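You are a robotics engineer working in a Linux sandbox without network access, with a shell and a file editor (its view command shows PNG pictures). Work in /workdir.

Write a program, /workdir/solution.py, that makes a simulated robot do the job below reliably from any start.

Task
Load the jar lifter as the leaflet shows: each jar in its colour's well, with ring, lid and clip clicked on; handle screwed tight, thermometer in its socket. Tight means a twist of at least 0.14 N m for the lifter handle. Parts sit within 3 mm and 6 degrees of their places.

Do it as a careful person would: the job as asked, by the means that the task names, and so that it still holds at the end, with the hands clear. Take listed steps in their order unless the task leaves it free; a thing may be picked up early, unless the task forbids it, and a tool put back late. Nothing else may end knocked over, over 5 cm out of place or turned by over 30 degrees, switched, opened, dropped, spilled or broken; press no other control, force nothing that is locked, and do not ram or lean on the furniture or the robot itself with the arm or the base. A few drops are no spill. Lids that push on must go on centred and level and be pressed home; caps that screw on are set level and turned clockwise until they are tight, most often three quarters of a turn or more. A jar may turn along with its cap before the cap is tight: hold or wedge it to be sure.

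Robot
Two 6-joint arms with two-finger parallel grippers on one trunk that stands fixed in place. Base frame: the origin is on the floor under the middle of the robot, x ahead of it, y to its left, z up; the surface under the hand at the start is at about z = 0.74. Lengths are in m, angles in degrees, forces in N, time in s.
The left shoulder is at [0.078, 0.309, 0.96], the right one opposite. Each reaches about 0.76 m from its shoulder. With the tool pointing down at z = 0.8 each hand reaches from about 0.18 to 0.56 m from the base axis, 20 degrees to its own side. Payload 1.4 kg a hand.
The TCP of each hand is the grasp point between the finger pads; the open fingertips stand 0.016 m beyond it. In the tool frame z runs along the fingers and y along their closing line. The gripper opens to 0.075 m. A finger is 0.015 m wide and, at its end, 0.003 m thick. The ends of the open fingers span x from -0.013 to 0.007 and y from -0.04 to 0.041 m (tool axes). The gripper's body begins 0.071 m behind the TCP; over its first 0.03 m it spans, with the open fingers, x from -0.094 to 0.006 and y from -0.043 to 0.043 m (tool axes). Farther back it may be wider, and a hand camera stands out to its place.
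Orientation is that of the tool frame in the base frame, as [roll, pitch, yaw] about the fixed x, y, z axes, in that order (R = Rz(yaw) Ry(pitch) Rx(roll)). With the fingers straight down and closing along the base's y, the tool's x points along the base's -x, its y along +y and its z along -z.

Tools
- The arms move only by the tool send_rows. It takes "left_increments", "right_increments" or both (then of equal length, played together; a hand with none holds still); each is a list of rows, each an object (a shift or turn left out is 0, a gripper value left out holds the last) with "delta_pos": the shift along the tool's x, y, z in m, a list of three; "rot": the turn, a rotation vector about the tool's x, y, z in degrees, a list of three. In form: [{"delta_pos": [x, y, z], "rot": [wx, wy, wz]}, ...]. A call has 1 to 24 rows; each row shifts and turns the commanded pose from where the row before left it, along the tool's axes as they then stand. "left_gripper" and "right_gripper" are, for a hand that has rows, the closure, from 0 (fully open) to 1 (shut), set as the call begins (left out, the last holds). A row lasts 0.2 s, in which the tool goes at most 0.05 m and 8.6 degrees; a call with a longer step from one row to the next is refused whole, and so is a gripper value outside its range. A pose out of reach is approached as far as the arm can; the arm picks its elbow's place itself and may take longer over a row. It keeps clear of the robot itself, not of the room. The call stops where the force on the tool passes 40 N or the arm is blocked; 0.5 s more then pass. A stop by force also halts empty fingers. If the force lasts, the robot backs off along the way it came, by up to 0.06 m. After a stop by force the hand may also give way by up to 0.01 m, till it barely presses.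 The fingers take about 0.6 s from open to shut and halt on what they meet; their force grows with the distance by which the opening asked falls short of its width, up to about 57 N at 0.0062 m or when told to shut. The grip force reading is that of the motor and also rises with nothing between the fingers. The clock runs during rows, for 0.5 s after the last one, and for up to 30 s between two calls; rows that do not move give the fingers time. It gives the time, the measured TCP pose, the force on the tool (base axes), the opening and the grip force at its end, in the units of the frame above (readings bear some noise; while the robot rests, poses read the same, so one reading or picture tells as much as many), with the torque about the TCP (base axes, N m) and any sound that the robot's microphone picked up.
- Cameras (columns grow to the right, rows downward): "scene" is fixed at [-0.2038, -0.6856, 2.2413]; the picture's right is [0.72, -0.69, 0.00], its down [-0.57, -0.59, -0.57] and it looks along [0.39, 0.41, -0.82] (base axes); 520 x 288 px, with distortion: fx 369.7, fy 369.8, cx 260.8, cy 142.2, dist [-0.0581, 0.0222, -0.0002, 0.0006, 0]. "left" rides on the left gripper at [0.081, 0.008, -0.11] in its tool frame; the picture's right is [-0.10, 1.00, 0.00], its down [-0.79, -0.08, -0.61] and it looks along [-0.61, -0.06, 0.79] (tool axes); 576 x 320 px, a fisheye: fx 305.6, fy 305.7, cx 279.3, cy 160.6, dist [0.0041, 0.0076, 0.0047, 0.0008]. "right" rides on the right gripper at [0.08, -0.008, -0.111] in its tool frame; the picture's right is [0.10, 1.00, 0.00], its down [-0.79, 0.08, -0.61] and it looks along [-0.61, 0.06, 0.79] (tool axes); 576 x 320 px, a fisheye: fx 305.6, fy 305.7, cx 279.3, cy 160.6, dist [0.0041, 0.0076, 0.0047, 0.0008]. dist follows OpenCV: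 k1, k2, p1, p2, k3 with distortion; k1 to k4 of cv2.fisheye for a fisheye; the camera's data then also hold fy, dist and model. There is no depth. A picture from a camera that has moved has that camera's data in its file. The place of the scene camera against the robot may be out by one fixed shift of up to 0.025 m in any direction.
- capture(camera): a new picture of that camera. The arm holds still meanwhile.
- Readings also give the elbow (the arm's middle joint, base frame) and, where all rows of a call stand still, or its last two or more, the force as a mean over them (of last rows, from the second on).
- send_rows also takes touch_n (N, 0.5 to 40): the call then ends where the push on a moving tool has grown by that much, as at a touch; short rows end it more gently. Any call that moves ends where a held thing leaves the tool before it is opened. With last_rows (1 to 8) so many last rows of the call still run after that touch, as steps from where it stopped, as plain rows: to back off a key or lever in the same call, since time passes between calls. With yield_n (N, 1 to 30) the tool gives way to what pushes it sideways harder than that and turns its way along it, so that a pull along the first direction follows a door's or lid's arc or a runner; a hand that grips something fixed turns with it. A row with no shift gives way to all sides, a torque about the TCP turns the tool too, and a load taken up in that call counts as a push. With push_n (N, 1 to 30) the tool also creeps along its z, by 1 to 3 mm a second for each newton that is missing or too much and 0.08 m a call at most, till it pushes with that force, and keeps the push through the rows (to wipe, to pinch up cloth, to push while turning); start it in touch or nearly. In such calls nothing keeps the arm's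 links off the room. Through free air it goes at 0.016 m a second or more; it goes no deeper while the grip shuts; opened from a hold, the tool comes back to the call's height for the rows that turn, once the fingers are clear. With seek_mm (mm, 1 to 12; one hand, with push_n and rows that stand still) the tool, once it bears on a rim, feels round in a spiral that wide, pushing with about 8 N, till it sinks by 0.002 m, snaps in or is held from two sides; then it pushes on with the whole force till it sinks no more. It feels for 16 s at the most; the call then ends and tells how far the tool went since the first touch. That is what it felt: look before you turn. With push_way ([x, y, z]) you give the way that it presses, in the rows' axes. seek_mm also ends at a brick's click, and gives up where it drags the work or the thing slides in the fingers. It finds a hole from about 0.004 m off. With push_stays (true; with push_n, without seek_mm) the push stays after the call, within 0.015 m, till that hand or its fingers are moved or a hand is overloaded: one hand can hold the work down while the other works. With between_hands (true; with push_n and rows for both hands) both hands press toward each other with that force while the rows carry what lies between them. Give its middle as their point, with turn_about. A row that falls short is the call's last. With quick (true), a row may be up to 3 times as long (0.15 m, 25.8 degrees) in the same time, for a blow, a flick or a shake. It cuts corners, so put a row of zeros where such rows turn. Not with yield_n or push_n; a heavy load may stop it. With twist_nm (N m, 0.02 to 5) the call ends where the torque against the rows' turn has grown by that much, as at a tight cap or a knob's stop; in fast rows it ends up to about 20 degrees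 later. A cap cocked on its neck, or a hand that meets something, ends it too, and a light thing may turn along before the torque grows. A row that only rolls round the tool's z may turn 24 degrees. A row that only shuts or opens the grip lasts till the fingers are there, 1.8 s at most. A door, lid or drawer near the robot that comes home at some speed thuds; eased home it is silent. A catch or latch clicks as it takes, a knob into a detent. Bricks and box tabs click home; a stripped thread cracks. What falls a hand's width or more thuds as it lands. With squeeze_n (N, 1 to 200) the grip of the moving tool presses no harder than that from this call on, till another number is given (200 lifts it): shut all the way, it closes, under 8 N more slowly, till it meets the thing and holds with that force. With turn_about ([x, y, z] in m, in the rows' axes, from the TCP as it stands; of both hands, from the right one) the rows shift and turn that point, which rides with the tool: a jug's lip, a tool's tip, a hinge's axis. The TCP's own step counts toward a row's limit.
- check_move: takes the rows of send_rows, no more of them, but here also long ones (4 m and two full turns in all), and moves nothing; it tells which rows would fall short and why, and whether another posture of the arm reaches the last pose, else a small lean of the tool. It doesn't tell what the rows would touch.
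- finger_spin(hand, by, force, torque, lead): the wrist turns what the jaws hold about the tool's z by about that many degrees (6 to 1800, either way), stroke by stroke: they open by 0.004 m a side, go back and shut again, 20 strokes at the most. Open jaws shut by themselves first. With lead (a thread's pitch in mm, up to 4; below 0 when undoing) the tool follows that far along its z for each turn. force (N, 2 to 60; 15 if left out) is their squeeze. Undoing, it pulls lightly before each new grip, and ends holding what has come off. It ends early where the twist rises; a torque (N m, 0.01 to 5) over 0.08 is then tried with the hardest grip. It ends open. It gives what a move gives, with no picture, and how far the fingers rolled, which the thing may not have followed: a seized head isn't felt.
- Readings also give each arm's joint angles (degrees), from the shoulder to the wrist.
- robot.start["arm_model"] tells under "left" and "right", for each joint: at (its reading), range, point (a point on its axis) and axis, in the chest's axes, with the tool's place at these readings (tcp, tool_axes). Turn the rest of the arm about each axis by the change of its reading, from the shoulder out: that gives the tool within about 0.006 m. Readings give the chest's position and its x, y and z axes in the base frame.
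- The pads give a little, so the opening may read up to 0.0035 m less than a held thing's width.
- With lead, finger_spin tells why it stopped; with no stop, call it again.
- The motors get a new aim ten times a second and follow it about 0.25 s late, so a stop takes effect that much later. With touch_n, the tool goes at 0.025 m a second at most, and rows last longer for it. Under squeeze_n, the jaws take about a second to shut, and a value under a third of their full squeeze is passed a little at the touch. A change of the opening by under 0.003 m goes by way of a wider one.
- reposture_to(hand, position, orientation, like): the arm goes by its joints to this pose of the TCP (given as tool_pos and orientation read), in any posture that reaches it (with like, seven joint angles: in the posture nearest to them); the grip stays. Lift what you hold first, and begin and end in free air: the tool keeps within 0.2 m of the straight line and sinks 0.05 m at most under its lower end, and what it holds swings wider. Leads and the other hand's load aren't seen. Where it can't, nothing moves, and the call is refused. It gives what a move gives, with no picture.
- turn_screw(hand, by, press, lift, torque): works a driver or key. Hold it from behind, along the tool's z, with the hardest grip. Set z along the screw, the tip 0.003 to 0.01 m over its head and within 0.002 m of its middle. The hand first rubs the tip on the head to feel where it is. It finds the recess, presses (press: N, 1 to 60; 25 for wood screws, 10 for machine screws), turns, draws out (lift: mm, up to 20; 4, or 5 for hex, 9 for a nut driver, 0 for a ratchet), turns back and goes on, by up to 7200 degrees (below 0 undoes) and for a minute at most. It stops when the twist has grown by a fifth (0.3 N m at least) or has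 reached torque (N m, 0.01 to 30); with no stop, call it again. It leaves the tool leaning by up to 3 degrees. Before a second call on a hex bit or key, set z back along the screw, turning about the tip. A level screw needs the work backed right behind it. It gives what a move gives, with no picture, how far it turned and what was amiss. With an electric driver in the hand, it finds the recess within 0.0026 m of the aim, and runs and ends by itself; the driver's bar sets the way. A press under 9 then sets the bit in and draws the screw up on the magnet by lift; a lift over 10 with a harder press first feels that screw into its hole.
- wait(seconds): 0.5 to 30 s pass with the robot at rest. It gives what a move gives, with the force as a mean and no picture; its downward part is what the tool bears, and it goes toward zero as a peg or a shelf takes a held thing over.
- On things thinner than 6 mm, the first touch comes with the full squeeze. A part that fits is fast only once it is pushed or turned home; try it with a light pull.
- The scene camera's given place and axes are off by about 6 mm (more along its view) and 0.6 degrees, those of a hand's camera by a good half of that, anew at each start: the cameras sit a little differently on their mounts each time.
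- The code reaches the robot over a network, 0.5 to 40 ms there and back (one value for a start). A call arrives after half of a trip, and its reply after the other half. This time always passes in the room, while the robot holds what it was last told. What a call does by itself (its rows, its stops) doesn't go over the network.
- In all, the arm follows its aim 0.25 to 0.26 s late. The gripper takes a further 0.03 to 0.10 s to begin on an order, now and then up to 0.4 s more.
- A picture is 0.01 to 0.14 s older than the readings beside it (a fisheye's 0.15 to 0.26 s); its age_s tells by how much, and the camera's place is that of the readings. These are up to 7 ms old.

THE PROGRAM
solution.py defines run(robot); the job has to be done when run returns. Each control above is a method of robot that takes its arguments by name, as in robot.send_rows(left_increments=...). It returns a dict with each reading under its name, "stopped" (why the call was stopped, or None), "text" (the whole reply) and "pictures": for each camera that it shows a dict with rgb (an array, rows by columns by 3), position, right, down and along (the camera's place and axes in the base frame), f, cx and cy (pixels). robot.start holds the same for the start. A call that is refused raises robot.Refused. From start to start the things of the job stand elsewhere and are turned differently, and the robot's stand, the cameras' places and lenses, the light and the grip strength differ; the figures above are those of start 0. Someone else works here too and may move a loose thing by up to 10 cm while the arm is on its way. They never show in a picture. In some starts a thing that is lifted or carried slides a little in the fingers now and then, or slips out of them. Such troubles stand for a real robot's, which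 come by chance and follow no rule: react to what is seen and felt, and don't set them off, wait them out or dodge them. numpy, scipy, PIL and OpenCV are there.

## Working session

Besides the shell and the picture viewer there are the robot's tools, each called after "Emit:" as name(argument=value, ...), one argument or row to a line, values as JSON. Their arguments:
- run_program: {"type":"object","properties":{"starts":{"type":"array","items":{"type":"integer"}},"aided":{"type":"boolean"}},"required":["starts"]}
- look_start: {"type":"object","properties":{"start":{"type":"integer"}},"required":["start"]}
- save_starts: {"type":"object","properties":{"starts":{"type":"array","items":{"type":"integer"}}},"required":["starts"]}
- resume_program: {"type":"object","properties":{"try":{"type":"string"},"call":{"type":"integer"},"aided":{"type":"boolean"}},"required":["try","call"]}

Start 0 reads:
time: 0.0
left_tool_pos: [0.2848, 0.4296, 0.9886]
left_orientation: [179.5, -0.1, -179.9]
left_force: [0.0, 0.5, 0.1]
left_torque: [0.02, 0.01, 0.03]
left_opening: 0.075
left_finger_force: 0.0
left_joint angles: [-25.5, 5.6, 0.0, 96.7, 77.5, 90.5, -25.4]
left_elbow: [0.1019, 0.3201, 1.223]
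right_tool_pos: [0.3274, -0.2198, 0.9605]
right_orientation: [179.5, 0.2, -179.9]
right_force: [-0.3, -0.5, -1.1]
right_torque: [0.03, 0.0, 0.02]
right_opening: 0.075
right_finger_force: 0.1
right_joint angles: [14.2, 10.7, 0.0, 97.2, 71.8, 89.6, 14.1]
right_elbow: [0.1269, -0.283, 1.219]
chest position: [0.0, 0.0001, 0.96]
chest axes: [[1.0, -0.0002, 0.0], [0.0002, 1.0, 0.0], [0.0, 0.0, 1.0]]
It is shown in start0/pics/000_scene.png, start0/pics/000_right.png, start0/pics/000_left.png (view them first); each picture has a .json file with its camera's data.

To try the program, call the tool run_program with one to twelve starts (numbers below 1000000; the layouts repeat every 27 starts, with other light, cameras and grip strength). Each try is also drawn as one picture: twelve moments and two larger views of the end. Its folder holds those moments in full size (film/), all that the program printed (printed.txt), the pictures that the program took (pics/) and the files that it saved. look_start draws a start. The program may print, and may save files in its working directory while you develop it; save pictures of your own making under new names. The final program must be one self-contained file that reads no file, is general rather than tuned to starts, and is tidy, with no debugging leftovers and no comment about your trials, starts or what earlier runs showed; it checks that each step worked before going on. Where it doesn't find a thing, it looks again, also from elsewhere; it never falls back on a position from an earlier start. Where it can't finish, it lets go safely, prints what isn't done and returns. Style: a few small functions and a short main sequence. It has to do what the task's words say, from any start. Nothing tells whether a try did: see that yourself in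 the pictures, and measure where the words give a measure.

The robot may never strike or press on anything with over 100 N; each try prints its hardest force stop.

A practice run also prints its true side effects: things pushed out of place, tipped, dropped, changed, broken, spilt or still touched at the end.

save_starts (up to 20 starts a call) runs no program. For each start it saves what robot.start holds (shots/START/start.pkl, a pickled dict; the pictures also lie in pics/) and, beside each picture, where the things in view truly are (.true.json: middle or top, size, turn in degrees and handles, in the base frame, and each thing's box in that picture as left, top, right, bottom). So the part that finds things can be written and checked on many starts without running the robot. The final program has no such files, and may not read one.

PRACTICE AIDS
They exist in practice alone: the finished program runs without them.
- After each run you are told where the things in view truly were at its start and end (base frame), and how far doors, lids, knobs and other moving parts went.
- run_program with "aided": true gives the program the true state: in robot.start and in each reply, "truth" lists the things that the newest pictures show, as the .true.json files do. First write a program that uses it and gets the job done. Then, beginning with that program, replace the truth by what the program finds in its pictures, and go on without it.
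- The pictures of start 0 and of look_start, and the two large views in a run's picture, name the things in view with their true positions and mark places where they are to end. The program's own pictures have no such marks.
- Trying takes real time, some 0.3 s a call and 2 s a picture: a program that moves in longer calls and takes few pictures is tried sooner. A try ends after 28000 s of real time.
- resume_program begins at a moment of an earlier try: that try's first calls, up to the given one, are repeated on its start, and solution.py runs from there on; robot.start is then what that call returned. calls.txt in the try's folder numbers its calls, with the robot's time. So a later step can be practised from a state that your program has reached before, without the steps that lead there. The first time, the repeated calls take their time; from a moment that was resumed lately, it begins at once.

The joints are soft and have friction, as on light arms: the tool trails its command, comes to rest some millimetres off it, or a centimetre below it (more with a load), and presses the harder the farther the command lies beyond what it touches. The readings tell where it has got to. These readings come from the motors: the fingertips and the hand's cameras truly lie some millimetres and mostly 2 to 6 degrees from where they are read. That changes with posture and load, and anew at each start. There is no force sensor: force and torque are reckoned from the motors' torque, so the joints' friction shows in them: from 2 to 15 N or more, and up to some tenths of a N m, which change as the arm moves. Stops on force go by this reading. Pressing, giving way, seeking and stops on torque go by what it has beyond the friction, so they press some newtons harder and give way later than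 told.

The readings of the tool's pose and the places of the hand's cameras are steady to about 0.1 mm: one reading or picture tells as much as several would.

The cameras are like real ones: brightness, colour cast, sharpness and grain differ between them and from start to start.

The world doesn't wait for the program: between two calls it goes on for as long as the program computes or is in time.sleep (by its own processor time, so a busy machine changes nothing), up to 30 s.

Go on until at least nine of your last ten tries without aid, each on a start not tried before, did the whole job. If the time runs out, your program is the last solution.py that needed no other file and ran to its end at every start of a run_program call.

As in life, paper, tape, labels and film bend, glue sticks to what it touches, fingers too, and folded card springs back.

```bash
cd /workdir; ls -laR . | head -50; nproc; free -g; python3 -c "import cv2, scipy, numpy; print(cv2.__version__, scipy.__version__, numpy.__version__)"; cat start0/pics/*.json
```

```text
.:
total 16
drwxr-xr-x  4 agent agent 4096 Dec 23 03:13 .
drwxr-xr-x 22 root  root  4096 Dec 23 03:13 ..
drwxr-xr-x  2 agent agent 4096 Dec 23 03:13 pics
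drwxr-xr-x  3 agent agent 4096 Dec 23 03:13 start0

./pics:
total 8
drwxr-xr-x 2 agent agent 4096 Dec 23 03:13 .
drwxr-xr-x 4 agent agent 4096 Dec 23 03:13 ..

./start0:
total 12
drwxr-xr-x 3 agent agent 4096 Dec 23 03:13 .
drwxr-xr-x 4 agent agent 4096 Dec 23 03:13 ..
drwxr-xr-x 2 agent agent 4096 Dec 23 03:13 pics

./start0/pics:
total 812
drwxr-xr-x 2 agent agent   4096 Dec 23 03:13 .
drwxr-xr-x 3 agent agent   4096 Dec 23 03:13 ..
-rw-r--r-- 1 agent agent    272 Jan  1  1970 000_left.json
-rw-r--r-- 1 agent agent 294029 Jan  1  1970 000_left.png
-rw-r--r-- 1 agent agent    272 Jan  1  1970 000_right.json
-rw-r--r-- 1 agent agent 277718 Jan  1  1970 000_right.png
-rw-r--r-- 1 agent agent    279 Jan  1  1970 000_scene.json
-rw-r--r-- 1 agent agent 236982 Jan  1  1970 000_scene.png
2
               total        used        free      shared  buff/cache   available
Mem:               3           0           3           0           0           3
Swap:              0           0           0
4.12.0 1.16.1 2.3.5
{"position": [0.2037, 0.4371, 1.0991], "right": [0.0954, 0.9955, 0.0089], "down": [0.7888, -0.081, 0.6093], "along": [0.6072, -0.0511, -0.7929], "f": 305.6, "cx": 279.3, "cy": 160.6, "fy": 305.7, "dist": [0.0041, 0.0076, 0.0047, 0.0008], "model": "fisheye", "age_s": 0.22}{"position": [0.2473, -0.2286, 1.0709], "right": [-0.1003, 0.995, 0.0077], "down": [0.7852, 0.0745, 0.6147], "along": [0.611, 0.0676, -0.7887], "f": 305.6, "cx": 279.3, "cy": 160.6, "fy": 305.7, "dist": [0.0041, 0.0076, 0.0047, 0.0008], "model": "fisheye", "age_s": 0.238}{"position": [-0.2038, -0.6856, 2.2413], "right": [0.7221, -0.6918, 0.0], "down": [-0.5685, -0.5935, -0.5698], "along": [0.3941, 0.4114, -0.8218], "f": 369.7, "cx": 260.8, "cy": 142.2, "fy": 369.8, "dist": [-0.0581, 0.0222, -0.0002, 0.0006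, 0], "model": "radial", "age_s": 0.046}
```

View /workdir/start0/pics/000_scene.png

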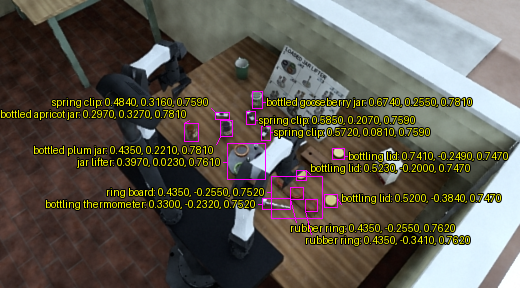

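View /workdir/start0/pics/000_right.png

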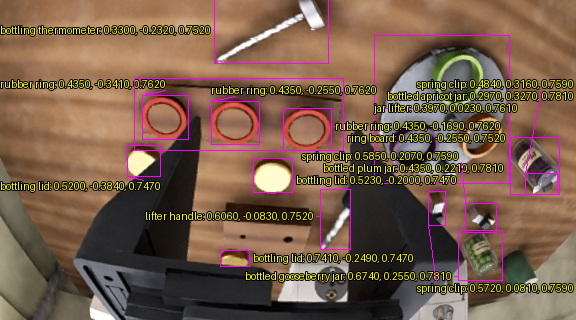

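View /workdir/start0/pics/000_left.png

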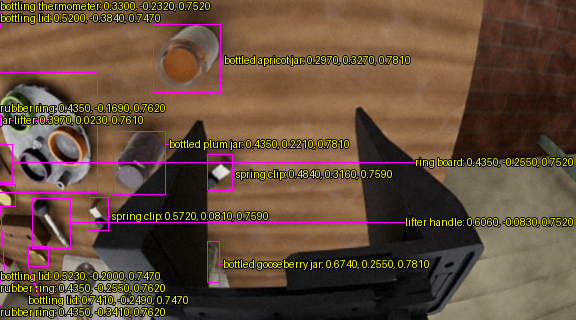

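Emit:
save_starts(
  starts=[0,1,2,3,4,5,6,7,8,9,10,11,12,13,14,15,16,17,18,19],
)

```text
shots/0: start.pkl, pics/000_scene.true.json, pics/000_right.true.json, pics/000_left.true.json
shots/1: start.pkl, pics/000_scene.true.json, pics/000_right.true.json, pics/000_left.true.json
shots/2: start.pkl, pics/000_scene.true.json, pics/000_right.true.json, pics/000_left.true.json
shots/3: start.pkl, pics/000_scene.true.json, pics/000_right.true.json, pics/000_left.true.json
shots/4: start.pkl, pics/000_scene.true.json, pics/000_right.true.json, pics/000_left.true.json
shots/5: start.pkl, pics/000_scene.true.json, pics/000_right.true.json, pics/000_left.true.json
shots/6: start.pkl, pics/000_scene.true.json, pics/000_right.true.json, pics/000_left.true.json
shots/7: start.pkl, pics/000_scene.true.json, pics/000_right.true.json, pics/000_left.true.json
shots/8: start.pkl, pics/000_scene.true.json, pics/000_right.true.json, pics/000_left.true.json
shots/9: start.pkl, pics/000_scene.true.json, pics/000_right.true.json, pics/000_left.true.json
shots/10: start.pkl, pics/000_scene.true.json, pics/000_right.true.json, pics/000_left.true.json
shots/11: start.pkl, pics/000_scene.true.json, pics/000_right.true.json, pics/000_left.true.json
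shots/12: start.pkl, pics/000_scene.true.json, pics/000_right.true.json, pics/000_left.true.json
shots/13: start.pkl, pics/000_scene.true.json, pics/000_right.true.json, pics/000_left.true.json
shots/14: start.pkl, pics/000_scene.true.json, pics/000_right.true.json, pics/000_left.true.json
shots/15: start.pkl, pics/000_scene.true.json, pics/000_right.true.json, pics/000_left.true.json
shots/16: start.pkl, pics/000_scene.true.json, pics/000_right.true.json, pics/000_left.true.json
shots/17: start.pkl, pics/000_scene.true.json, pics/000_right.true.json, pics/000_left.true.json
shots/18: start.pkl, pics/000_scene.true.json, pics/000_right.true.json, pics/000_left.true.json
shots/19: start.pkl, pics/000_scene.true.json, pics/000_right.true.json, pics/000_left.true.json
```

Emit:
look_start(
  start=1,
)

```text
time: 0.0
left_tool_pos: [0.2863, 0.4258, 0.9569]
left_orientation: [179.2, -0.5, -179.9]
left_force: [0.3, 1.0, 0.4]
left_torque: [-0.02, -0.02, 0.0]
left_opening: 0.0749
left_finger_force: 0.0
left_joint angles: [-24.5, 6.0, 0.0, 103.6, 70.5, 90.9, -24.4]
left_elbow: [0.103, 0.32, 1.2231]
right_tool_pos: [0.2319, -0.495, 0.985]
right_orientation: [-179.2, -0.1, 179.8]
right_force: [-0.2, -0.7, -0.8]
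right_torque: [0.0, 0.0, -0.01]
right_opening: 0.0749
right_finger_force: 0.0
right_joint angles: [-41.7, 3.7, 0.0, 99.7, 76.2, 90.7, -41.5]
right_elbow: [0.0871, -0.3249, 1.223]
chest position: [-0.0001, 0.0, 0.9601]
chest axes: [[1.0, -0.0002, 0.0], [0.0002, 1.0, 0.0], [0.0, 0.0, 1.0]]
pictures: runs/002_start1/pics/000_scene.png, runs/002_start1/pics/000_right.png, runs/002_start1/pics/000_left.png
```

```bash
cd /workdir; ls shots/0/pics; python3 -m json.tool shots/0/pics/000_right.true.json | tr -d ' \n' | sed 's/{"name/\n{"name/g'; echo; python3 -c "
import pickle
d=pickle.load(open('shots/0/start.pkl','rb'))
for k,v in d.items():
    if k=='pictures':
        for c,p in v.items(): print(c,{a:(b if a!='rgb' else b.shape) for a,b in p.items()})
    else: print(k,v)
"
```

```text
000_left.json
000_left.png
000_left.true.json
000_right.json
000_right.png
000_right.true.json
000_scene.json
000_scene.png
000_scene.true.json
{"time_s":0.0,"things":[
{"name":"jarlifter","centre":[0.397,0.023,0.761],"size":[0.2,0.2,0.042],"yaw":108.0,"tilt":0,"foot_top_z":[0.74,0.782],"box":[374,35,509,183]},
{"name":"bottledplumjar","centre":[0.435,0.221,0.781],"size":[0.056,0.056,0.083],"yaw":-18.0,"tilt":0,"foot_top_z":[0.74,0.823],"box":[510,137,559,194]},
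{"name":"rubberring","centre":[0.435,-0.169,0.762],"size":[0.056,0.056,0.004],"yaw":-90.0,"tilt":0,"foot_top_z":[0.76,0.764],"box":[283,108,331,150]},
{"name":"bottlinglid","centre":[0.523,-0.2,0.747],"size":[0.053,0.053,0.015],"yaw":44.0,"tilt":0,"foot_top_z":[0.74,0.755],"box":[253,158,292,192]},
{"name":"bottledapricotjar","centre":[0.297,0.327,0.781],"size":[0.056,0.056,0.083],"yaw":28.0,"tilt":0,"foot_top_z":[0.74,0.823],"box":[576,75,631,132]},
{"name":"rubberring","centre":[0.435,-0.255,0.762],"size":[0.056,0.056,0.004],"yaw":-90.0,"tilt":0,"foot_top_z":[0.76,0.764],"box":[211,101,259,144]},
{"name":"bottlinglid","centre":[0.741,-0.249,0.747],"size":[0.053,0.053,0.015],"yaw":124.0,"tilt":0,"foot_top_z":[0.74,0.755],"box":[220,250,249,266]},
{"name":"bottledgooseberryjar","centre":[0.674,0.255,0.781],"size":[0.056,0.056,0.083],"yaw":-72.0,"tilt":0,"foot_top_z":[0.74,0.823],"box":[458,230,502,280]},
{"name":"rubberring","centre":[0.435,-0.341,0.762],"size":[0.056,0.056,0.004],"yaw":-90.0,"tilt":0,"foot_top_z":[0.76,0.764],"box":[142,95,188,139]},
{"name":"bottlinglid","centre":[0.52,-0.384,0.747],"size":[0.053,0.053,0.015],"yaw":87.0,"tilt":0,"foot_top_z":[0.74,0.755],"box":[127,145,160,176]},
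{"name":"bottlingthermometer","centre":[0.33,-0.232,0.752],"size":[0.038,0.038,0.126],"yaw":-145.0,"tilt":82,"foot_top_z":[0.721,0.782],"box":[214,-7,328,63]},
{"name":"springclip","centre":[0.572,0.081,0.759],"size":[0.064,0.018,0.038],"yaw":16.0,"tilt":0,"foot_top_z":[0.74,0.778],"box":[428,191,445,225]},
{"name":"springclip","centre":[0.484,0.316,0.759],"size":[0.064,0.018,0.038],"yaw":126.0,"tilt":0,"foot_top_z":[0.74,0.778],"box":[525,173,557,194]},
{"name":"springclip","centre":[0.585,0.207,0.759],"size":[0.064,0.018,0.038],"yaw":-108.0,"tilt":0,"foot_top_z":[0.74,0.778],"box":[465,203,496,232]},
{"name":"lifterhandle","centre":[0.606,-0.083,0.752],"size":[0.032,0.032,0.146],"yaw":-94.0,"tilt":86,"foot_top_z":[0.725,0.78],"box":[320,189,350,249]},
{"name":"ringboard","centre":[0.435,-0.255,0.752],"size":[0.25,0.072,0.024],"yaw":-90.0,"tilt":0,"foot_top_z":[0.74,0.764],"box":[134,78,343,150]}]}
stopped None
text time: 0.0
left_tool_pos: [0.2848, 0.4296, 0.9886]
left_orientation: [179.5, -0.1, -179.9]
left_force: [0.0, 0.5, 0.1]
left_torque: [0.02, 0.01, 0.03]
left_opening: 0.075
left_finger_force: 0.0
left_joint angles: [-25.5, 5.6, 0.0, 96.7, 77.5, 90.5, -25.4]
left_elbow: [0.1019, 0.3201, 1.223]
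right_tool_pos: [0.3274, -0.2198, 0.9605]
right_orientation: [179.5, 0.2, -179.9]
right_force: [-0.3, -0.5, -1.1]
right_torque: [0.03, 0.0, 0.02]
right_opening: 0.075
right_finger_force: 0.1
right_joint angles: [14.2, 10.7, 0.0, 97.2, 71.8, 89.6, 14.1]
right_elbow: [0.1269, -0.283, 1.219]
chest position: [0.0, 0.0001, 0.96]
chest axes: [[1.0, -0.0002, 0.0], [0.0002, 1.0, 0.0], [0.0, 0.0, 1.0]]
time 0.0
left_tool_pos [0.2848, 0.4296, 0.9886]
left_orientation [179.5, -0.1, -179.9]
left_force [0.0, 0.5, 0.1]
left_torque [0.02, 0.01, 0.03]
left_opening 0.075
left_finger_force 0.0
left_joint angles [-25.5, 5.6, 0.0, 96.7, 77.5, 90.5, -25.4]
left_elbow [0.1019, 0.3201, 1.223]
right_tool_pos [0.3274, -0.2198, 0.9605]
right_orientation [179.5, 0.2, -179.9]
right_force [-0.3, -0.5, -1.1]
right_torque [0.03, 0.0, 0.02]
right_opening 0.075
right_finger_force 0.1
right_joint angles [14.2, 10.7, 0.0, 97.2, 71.8, 89.6, 14.1]
right_elbow [0.1269, -0.283, 1.219]
chest position [0.0, 0.0001, 0.96]
chest axes [[1.0, -0.0002, 0.0], [0.0002, 1.0, 0.0], [0.0, 0.0, 1.0]]
scene {'position': array([-0.2038, -0.6856,  2.2413]), 'right': array([ 0.7221, -0.6918,  0.    ]), 'down': array([-0.5685, -0.5935, -0.5698]), 'along': array([ 0.3941,  0.4114, -0.8218]), 'f': 369.7, 'cx': 260.8, 'cy': 142.2, 'fy': 369.8, 'dist': array([-0.0581,  0.0222, -0.0002,  0.0006,  0.    ]), 'model': 'radial', 'age_s': 0.046, 'rgb': (288, 520, 3)}
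right {'position': array([ 0.2473, -0.2286,  1.0709]), 'right': array([-0.1003,  0.995 ,  0.0077]), 'down': array([0.7852, 0.0745, 0.6147]), 'along': array([ 0.611 ,  0.0676, -0.7887]), 'f': 305.6, 'cx': 279.3, 'cy': 160.6, 'fy': 305.7, 'dist': array([0.0041, 0.0076, 0.0047, 0.0008]), 'model': 'fisheye', 'age_s': 0.238, 'rgb': (320, 576, 3)}
left {'position': array([0.2037, 0.4371, 1.0991]), 'right': array([0.0954, 0.9955, 0.0089]), 'down': array([ 0.7888, -0.081 ,  0.6093]), 'along': array([ 0.6072, -0.0511, -0.7929]), 'f': 305.6, 'cx': 279.3, 'cy': 160.6, 'fy': 305.7, 'dist': array([0.0041, 0.0076, 0.0047, 0.0008]), 'model': 'fisheye', 'age_s': 0.22, 'rgb': (320, 576, 3)}
arm_model {'left': {'at': [-25.49, 5.64, 0.0, 96.74, 77.51, 90.54, -25.38], 'range': [[-148.0, 173.0], [-88.0, 118.0], [0.0, 0.0], [2.0, 175.0], [-88.0, 88.0], [2.0, 178.0], [-118.0, 118.0]], 'point': [[0.06, 0.3, -0.0409], [0.0781, 0.3086, 0.0], [0.0781, 0.3086, 0.0], [0.1015, 0.3198, 0.2627], [0.3291, 0.4283, 0.2688], [0.3649, 0.4454, 0.1949], [0.3292, 0.4287, 0.1595]], 'axis': [[0.0, 0.0, -1.0], [-0.4303, 0.9027, 0.0], [0.0, 0.0, 0.0], [-0.4303, 0.9027, 0.0], [-0.4303, 0.9027, 0.0], [0.9027, 0.4303, 0.002], [0.0023, -0.0094, 1.0]], 'slides': [False, False, False, False, False, False, False], 'tcp': [0.2849, 0.4298, 0.0286], 'tool_axes': [[-1.0, -0.0019, 0.0023], [-0.0018, 1.0, 0.0094], [-0.0023, 0.0094, -1.0]]}, 'right': {'at': [14.23, 10.73, 0.0, 97.22, 71.78, 89.58, 14.07], 'range': [[-148.0, 173.0], [-88.0, 118.0], [0.0, 0.0], [2.0, 175.0], [-88.0, 88.0], [2.0, 178.0], [-118.0, 118.0]], 'point': [[0.06, -0.3, -0.0409], [0.0794, -0.2951, 0.0], [0.0794, -0.2951, 0.0], [0.127, -0.283, 0.2594], [0.3709, -0.2212, 0.241], [0.4095, -0.2114, 0.1672], [0.3713, -0.2208, 0.1317]], 'axis': [[0.0, 0.0, 1.0],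 [-0.2457, 0.9693, 0.0], [0.0, 0.0, 0.0], [-0.2457, 0.9693, 0.0], [-0.2457, 0.9693, 0.0], [-0.9693, -0.2457, -0.0048], [0.0029, 0.0082, -1.0]], 'slides': [False, False, False, False, False, False, False], 'tcp': [0.3277, -0.2199, 0.0005], 'tool_axes': [[-1.0, -0.0028, -0.0029], [-0.0028, 1.0, 0.0082], [0.0029, 0.0082, -1.0]]}}
```

View /workdir/runs/002_start1/pics/000_scene.png

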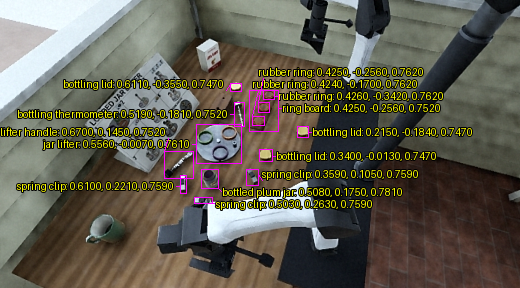

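Emit:
save_starts(
  starts=[20,21,22,23,24,25,26,27,28,29,30,31,32,33,34,35,36,37,38,39],
)

```text
shots/20: start.pkl, pics/000_scene.true.json, pics/000_right.true.json, pics/000_left.true.json
shots/21: start.pkl, pics/000_scene.true.json, pics/000_right.true.json, pics/000_left.true.json
shots/22: start.pkl, pics/000_scene.true.json, pics/000_right.true.json, pics/000_left.true.json
shots/23: start.pkl, pics/000_scene.true.json, pics/000_right.true.json, pics/000_left.true.json
shots/24: start.pkl, pics/000_scene.true.json, pics/000_right.true.json, pics/000_left.true.json
shots/25: start.pkl, pics/000_scene.true.json, pics/000_right.true.json, pics/000_left.true.json
shots/26: start.pkl, pics/000_scene.true.json, pics/000_right.true.json, pics/000_left.true.json
shots/27: start.pkl, pics/000_scene.true.json, pics/000_right.true.json, pics/000_left.true.json
shots/28: start.pkl, pics/000_scene.true.json, pics/000_right.true.json, pics/000_left.true.json
shots/29: start.pkl, pics/000_scene.true.json, pics/000_right.true.json, pics/000_left.true.json
shots/30: start.pkl, pics/000_scene.true.json, pics/000_right.true.json, pics/000_left.true.json
shots/31: start.pkl, pics/000_scene.true.json, pics/000_right.true.json, pics/000_left.true.json
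shots/32: start.pkl, pics/000_scene.true.json, pics/000_right.true.json, pics/000_left.true.json
shots/33: start.pkl, pics/000_scene.true.json, pics/000_right.true.json, pics/000_left.true.json
shots/34: start.pkl, pics/000_scene.true.json, pics/000_right.true.json, pics/000_left.true.json
shots/35: start.pkl, pics/000_scene.true.json, pics/000_right.true.json, pics/000_left.true.json
shots/36: start.pkl, pics/000_scene.true.json, pics/000_right.true.json, pics/000_left.true.json
shots/37: start.pkl, pics/000_scene.true.json, pics/000_right.true.json, pics/000_left.true.json
shots/38: start.pkl, pics/000_scene.true.json, pics/000_right.true.json, pics/000_left.true.json
shots/39: start.pkl, pics/000_scene.true.json, pics/000_right.true.json, pics/000_left.true.json
```

```bash
cd /workdir; mkdir -p tools view; cat > tools/mont.py <<'E'
import sys,cv2,numpy as np
def mont(files,out,cols=2,scale=1.0,labels=True):
    ims=[]
    for f in files:
        im=cv2.imread(f) if isinstance(f,str) else f
        im=cv2.resize(im,None,fx=scale,fy=scale,interpolation=cv2.INTER_CUBIC if scale>1 else cv2.INTER_AREA)
        if labels and isinstance(f,str): cv2.putText(im,'/'.join(f.split('/')[-3:])[-32:],(2,12),0,0.4,(0,255,255),1)
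        ims.append(im)
    h=max(i.shape[0] for i in ims);w=max(i.shape[1] for i in ims)
    rows=(len(ims)+cols-1)//cols
    o=np.zeros((rows*h,cols*w,3),np.uint8)
    for k,i in enumerate(ims):
        o[k//cols*h:k//cols*h+i.shape[0],k%cols*w:k%cols*w+i.shape[1]]=i
    cv2.imwrite(out,o)
if __name__=='__main__':
    mont(sys.argv[4:],sys.argv[1],int(sys.argv[2]),float(sys.argv[3]))
E
python3 tools/mont.py view/a.png 3 1.2 shots/{0,1,2,3,4,5,6,7,8,9,10,11}/pics/000_scene.png
cat > tools/lay.py <<'E'
import json,numpy as np
def things(s):
    out=[]
    for c in ['scene','left','right']:
        for t in json.load(open(f'/workdir/shots/{s}/pics/000_{c}.true.json'))['things']:
            if not any(o['name']==t['name'] and np.allclose(o['centre'],t['centre']) for o in out): out.append(t)
    return out
if __name__=='__main__':
    import collections
    for s in range(40):
        T=things(s)
        print(s,len(T),[(t['centre'],t['yaw']) for t in T if t['name']=='jar lifter'],[(t['centre'],t['yaw']) for t in T if t['name']=='ring board'])
    sz=collections.defaultdict(set)
    for s in range(40):
        for t in things(s): sz[t['name']].add((tuple(t['size']),t['tilt'],tuple(t['foot_top_z']),tuple(k for k in t if k not in 'name centre size yaw tilt foot_top_z box'.split())))
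    for k,v in sz.items(): print(k,v)
E
python3 tools/lay.py
```

```text
0 16 [([0.397, 0.023, 0.761], 108.0)] [([0.435, -0.255, 0.752], -90.0)]
1 16 [([0.556, -0.007, 0.761], -89.0)] [([0.425, -0.256, 0.752], -89.0)]
2 16 [([0.453, 0.019, 0.761], -88.0)] [([0.456, -0.228, 0.752], -91.0)]
3 16 [([0.548, -0.045, 0.761], -92.0)] [([0.348, -0.27, 0.752], -92.0)]
4 16 [([0.447, 0.141, 0.761], -95.0)] [([0.52, -0.132, 0.752], -87.0)]
5 16 [([0.392, 0.064, 0.761], -96.0)] [([0.493, -0.211, 0.752], -88.0)]
6 16 [([0.423, -0.034, 0.761], -88.0)] [([0.424, -0.286, 0.752], -92.0)]
7 16 [([0.346, 0.025, 0.761], -102.0)] [([0.377, -0.303, 0.752], -94.0)]
8 16 [([0.46, -0.1, 0.761], -90.0)] [([0.325, -0.38, 0.752], -94.0)]
9 16 [([0.445, 0.046, 0.761], -92.0)] [([0.332, -0.222, 0.752], -94.0)]
10 16 [([0.446, 0.099, 0.761], -90.0)] [([0.396, -0.151, 0.752], -86.0)]
11 16 [([0.463, -0.008, 0.761], -90.0)] [([0.337, -0.263, 0.752], -80.0)]
12 16 [([0.447, -0.091, 0.761], -94.0)] [([0.459, -0.352, 0.752], -98.0)]
13 16 [([0.456, -0.039, 0.761], -92.0)] [([0.34, -0.311, 0.752], -92.0)]
14 16 [([0.446, 0.011, 0.761], -92.0)] [([0.435, -0.255, 0.752], -90.0)]
15 16 [([0.46, 0.1, 0.761], -90.0)] [([0.435, -0.155, 0.752], -90.0)]
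16 16 [([0.475, 0.126, 0.761], -112.0)] [([0.505, -0.177, 0.752], -81.0)]
17 16 [([0.46, -0.1, 0.761], -90.0)] [([0.419, -0.403, 0.752], -90.0)]
18 16 [([0.455, 0.116, 0.761], -90.0)] [([0.42, -0.127, 0.752], -94.0)]
19 16 [([0.397, -0.071, 0.761], 120.0)] [([0.415, -0.374, 0.752], -86.0)]
20 16 [([0.431, -0.006, 0.761], -89.0)] [([0.38, -0.275, 0.752], -70.0)]
21 16 [([0.452, 0.002, 0.761], -88.0)] [([0.404, -0.252, 0.752], -90.0)]
22 16 [([0.455, 0.012, 0.761], -1.0)] [([0.357, -0.272, 0.752], -72.0)]
23 16 [([0.504, 0.099, 0.761], -88.0)] [([0.485, -0.155, 0.752], -90.0)]
24 16 [([0.457, -0.011, 0.761], 93.0)] [([0.447, -0.309, 0.752], -88.0)]
25 16 [([0.465, -0.005, 0.761], 93.0)] [([0.485, -0.255, 0.752], -90.0)]
26 16 [([0.43, 0.117, 0.761], -81.0)] [([0.435, -0.155, 0.752], -90.0)]
27 16 [([0.397, 0.023, 0.761], 108.0)] [([0.435, -0.255, 0.752], -90.0)]
28 16 [([0.556, -0.007, 0.761], -89.0)] [([0.425, -0.256, 0.752], -89.0)]
29 15 [([0.453, 0.019, 0.761], -88.0)] []
30 16 [([0.548, -0.045, 0.761], -92.0)] [([0.348, -0.27, 0.752], -92.0)]
31 16 [([0.447, 0.141, 0.761], -95.0)] [([0.52, -0.132, 0.752], -87.0)]
32 16 [([0.392, 0.064, 0.761], -96.0)] [([0.493, -0.211, 0.752], -88.0)]
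33 16 [([0.423, -0.034, 0.761], -88.0)] [([0.424, -0.286, 0.752], -92.0)]
34 16 [([0.346, 0.025, 0.761], -102.0)] [([0.377, -0.303, 0.752], -94.0)]
35 16 [([0.46, -0.1, 0.761], -90.0)] [([0.325, -0.38, 0.752], -94.0)]
36 16 [([0.445, 0.046, 0.761], -92.0)] [([0.332, -0.222, 0.752], -94.0)]
37 16 [([0.446, 0.099, 0.761], -90.0)] [([0.396, -0.151, 0.752], -86.0)]
38 16 [([0.463, -0.008, 0.761], -90.0)] [([0.337, -0.263, 0.752], -80.0)]
39 16 [([0.447, -0.091, 0.761], -94.0)] [([0.459, -0.352, 0.752], -98.0)]
jar lifter {((0.2, 0.2, 0.042), 0, (0.74, 0.782), ())}
bottled plum jar {((0.056, 0.056, 0.083), 0, (0.74, 0.823), ())}
rubber ring {((0.056, 0.056, 0.004), 0, (0.76, 0.764), ())}
bottling lid {((0.053, 0.053, 0.015), 0, (0.74, 0.755), ())}
bottled apricot jar {((0.056, 0.056, 0.083), 0, (0.74, 0.823), ())}
bottled gooseberry jar {((0.056, 0.056, 0.083), 0, (0.74, 0.823), ())}
bottling thermometer {((0.038, 0.038, 0.126), 95, (0.737, 0.792), ()), ((0.038, 0.038, 0.126), 82, (0.721, 0.782), ()), ((0.038, 0.038, 0.126), 82, (0.717, 0.787), ()), ((0.038, 0.038, 0.126), 82, (0.725, 0.779), ()), ((0.038, 0.038, 0.126), 104, (0.736, 0.811), ()), ((0.038, 0.038, 0.126), 82, (0.723, 0.781), ()), ((0.038, 0.038, 0.126), 82, (0.717, 0.786), ()), ((0.038, 0.038, 0.126), 90, (0.74, 0.778), ())}
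spring clip {((0.064, 0.018, 0.038), 0, (0.74, 0.778), ())}
lifter handle {((0.032, 0.032, 0.146), 86, (0.724, 0.78), ()), ((0.032, 0.032, 0.146), 86, (0.725, 0.78), ()), ((0.032, 0.032, 0.146), 93, (0.737, 0.781), ()), ((0.032, 0.032, 0.146), 90, (0.739, 0.772), ()), ((0.032, 0.032, 0.146), 86, (0.726, 0.779), ()), ((0.032, 0.032, 0.146), 86, (0.728, 0.776), ()), ((0.032, 0.032, 0.146), 92, (0.737, 0.779), ())}
ring board {((0.25, 0.072, 0.024), 0, (0.74, 0.764), ())}
```

View /workdir/view/a.png

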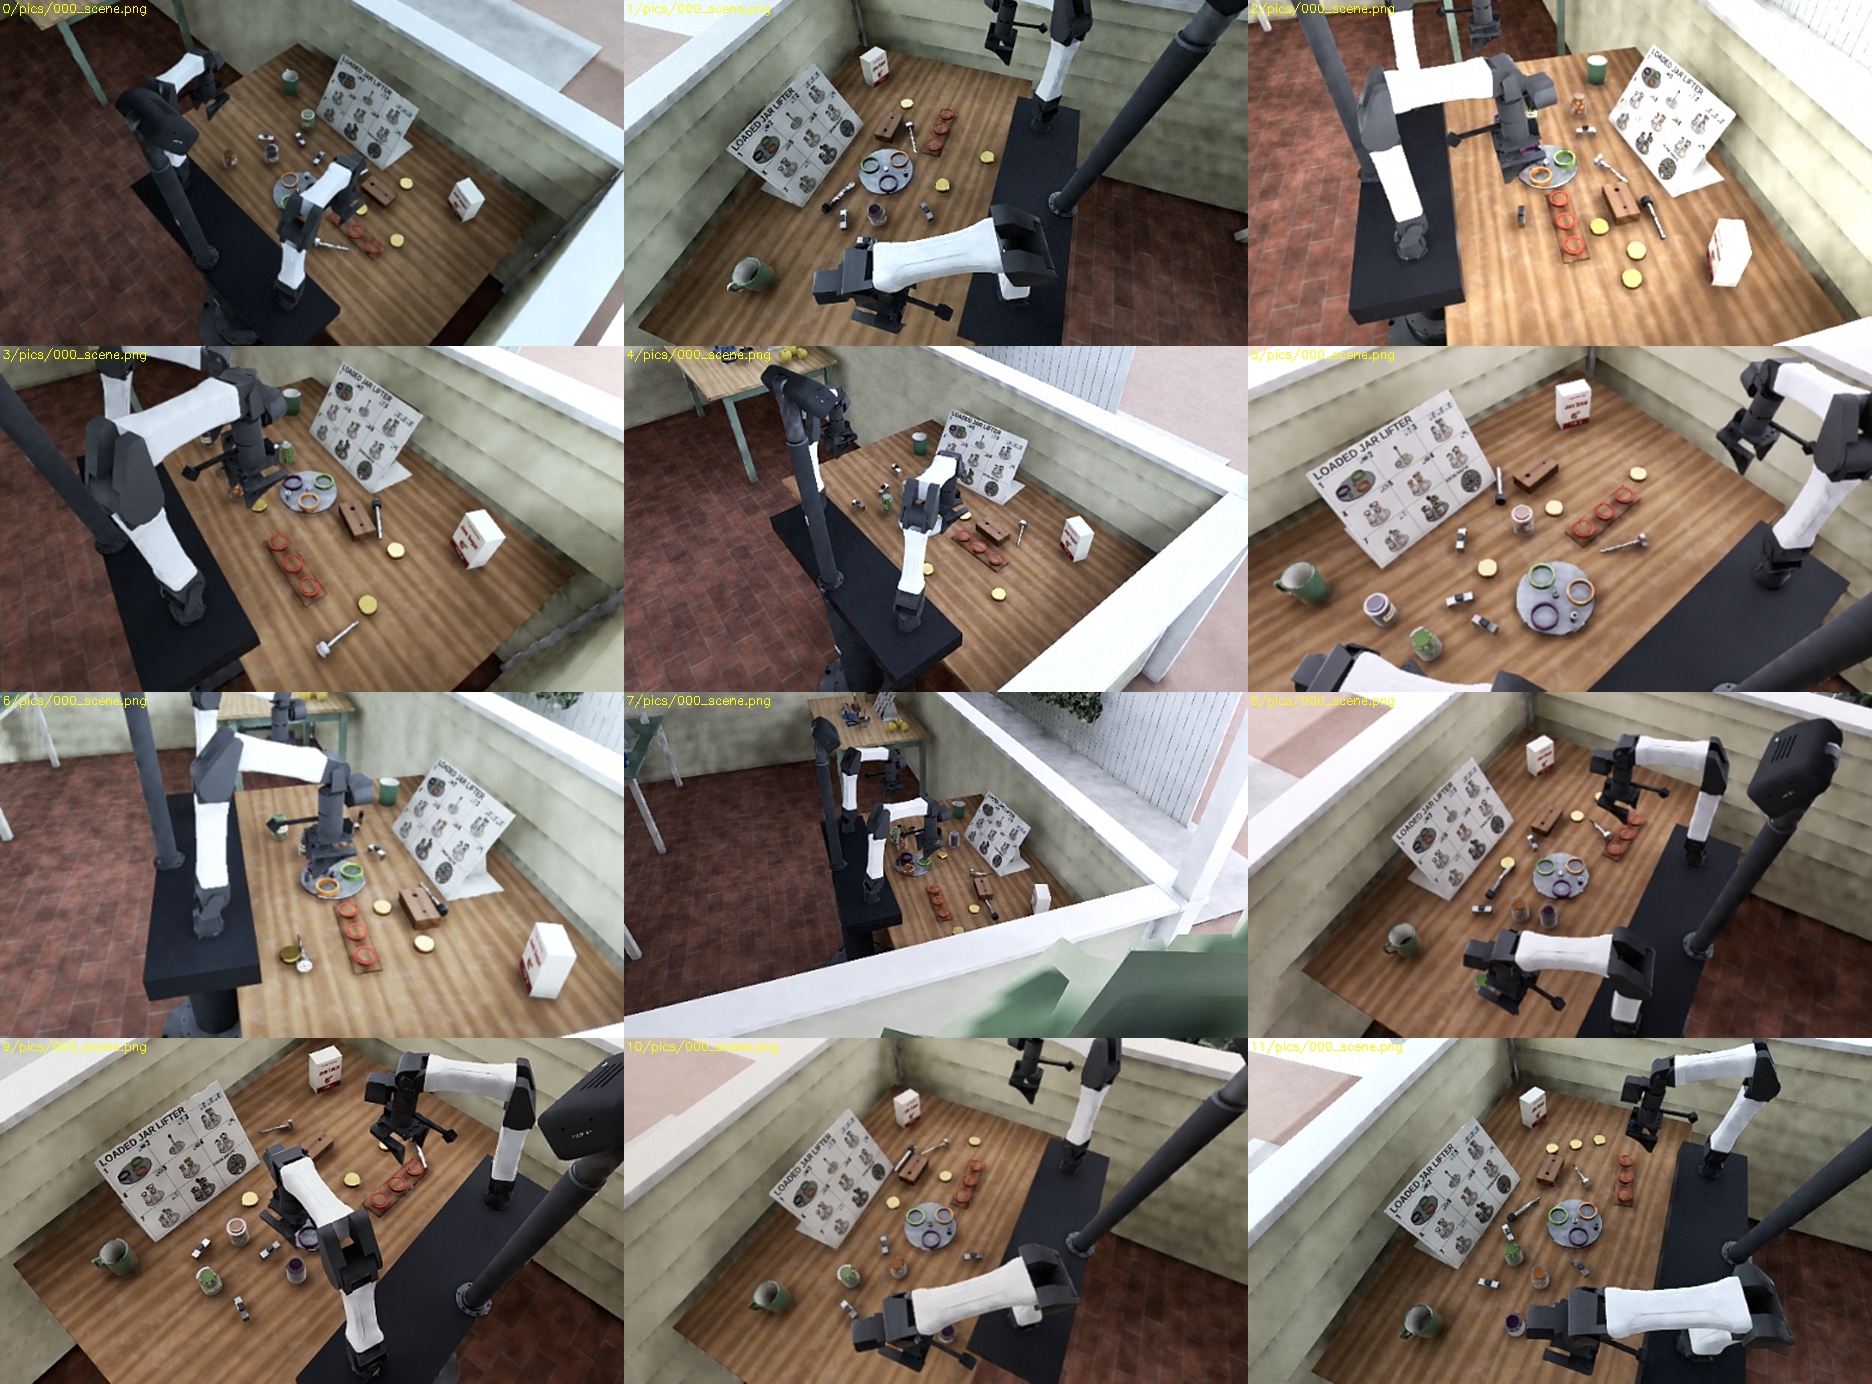

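```bash
cd /workdir; cat > tools/plotlay.py <<'E'
import sys; sys.path.insert(0,'tools')
from lay import things
from mont import mont
import cv2,numpy as np
ims=[]
S=380
def P(x,y): return (int(250-y*S),int(370-x*S))
for s in range(27):
    im=np.full((370,500,3),255,np.uint8)
    for sy in (0.3,-0.3):
        cv2.circle(im,P(0.06,sy),4,(0,0,0),-1); cv2.circle(im,P(0.06,sy),int(0.48*S),(200,200,200),1)
    for t in things(s):
        x,y,z=t['centre'];n=t['name'];a=np.radians(t['yaw']);d=np.array([np.cos(a),np.sin(a)])
        if n=='jar lifter': cv2.circle(im,P(x,y),int(.1*S),(120,120,120),2); cv2.line(im,P(x,y),P(x+.1*d[0],y+.1*d[1]),(0,0,0),1)
        elif 'jar' in n: cv2.circle(im,P(x,y),int(.028*S),(130,0,100) if 'plum' in n else (0,140,255) if 'apri' in n else (0,180,0),-1)
        elif 'lid' in n: cv2.circle(im,P(x,y),int(.026*S),(0,220,220),-1)
        elif 'rubber' in n: cv2.circle(im,P(x,y),int(.026*S),(0,0,255),2)
        elif 'clip' in n: cv2.line(im,P(x-.032*d[0],y-.032*d[1]),P(x+.032*d[0],y+.032*d[1]),(255,0,0),5)
        elif 'therm' in n or 'handle' in n:
            d=np.array([d[1],-d[0]])
            L=t['size'][2]/2;c=(0,0,0) if 'handle' in n else (255,0,255)
            cv2.line(im,P(x-L*d[0],y-L*d[1]),P(x+L*d[0],y+L*d[1]),c,2); cv2.circle(im,P(x+L*d[0],y+L*d[1]),5,c,-1)
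            cv2.putText(im,str(t['tilt']),P(x,y),0,0.4,c,1)
    cv2.putText(im,str(s),(5,20),0,0.7,(0,0,0),2); cv2.rectangle(im,(0,0),(499,369),(0,0,0),1)
    ims.append(im)
mont(ims[:16],'view/a.png',4,1.0);mont(ims[16:],'view/b.png',4,1.0)
E
python3 tools/plotlay.py
```

```text
(no output)
```

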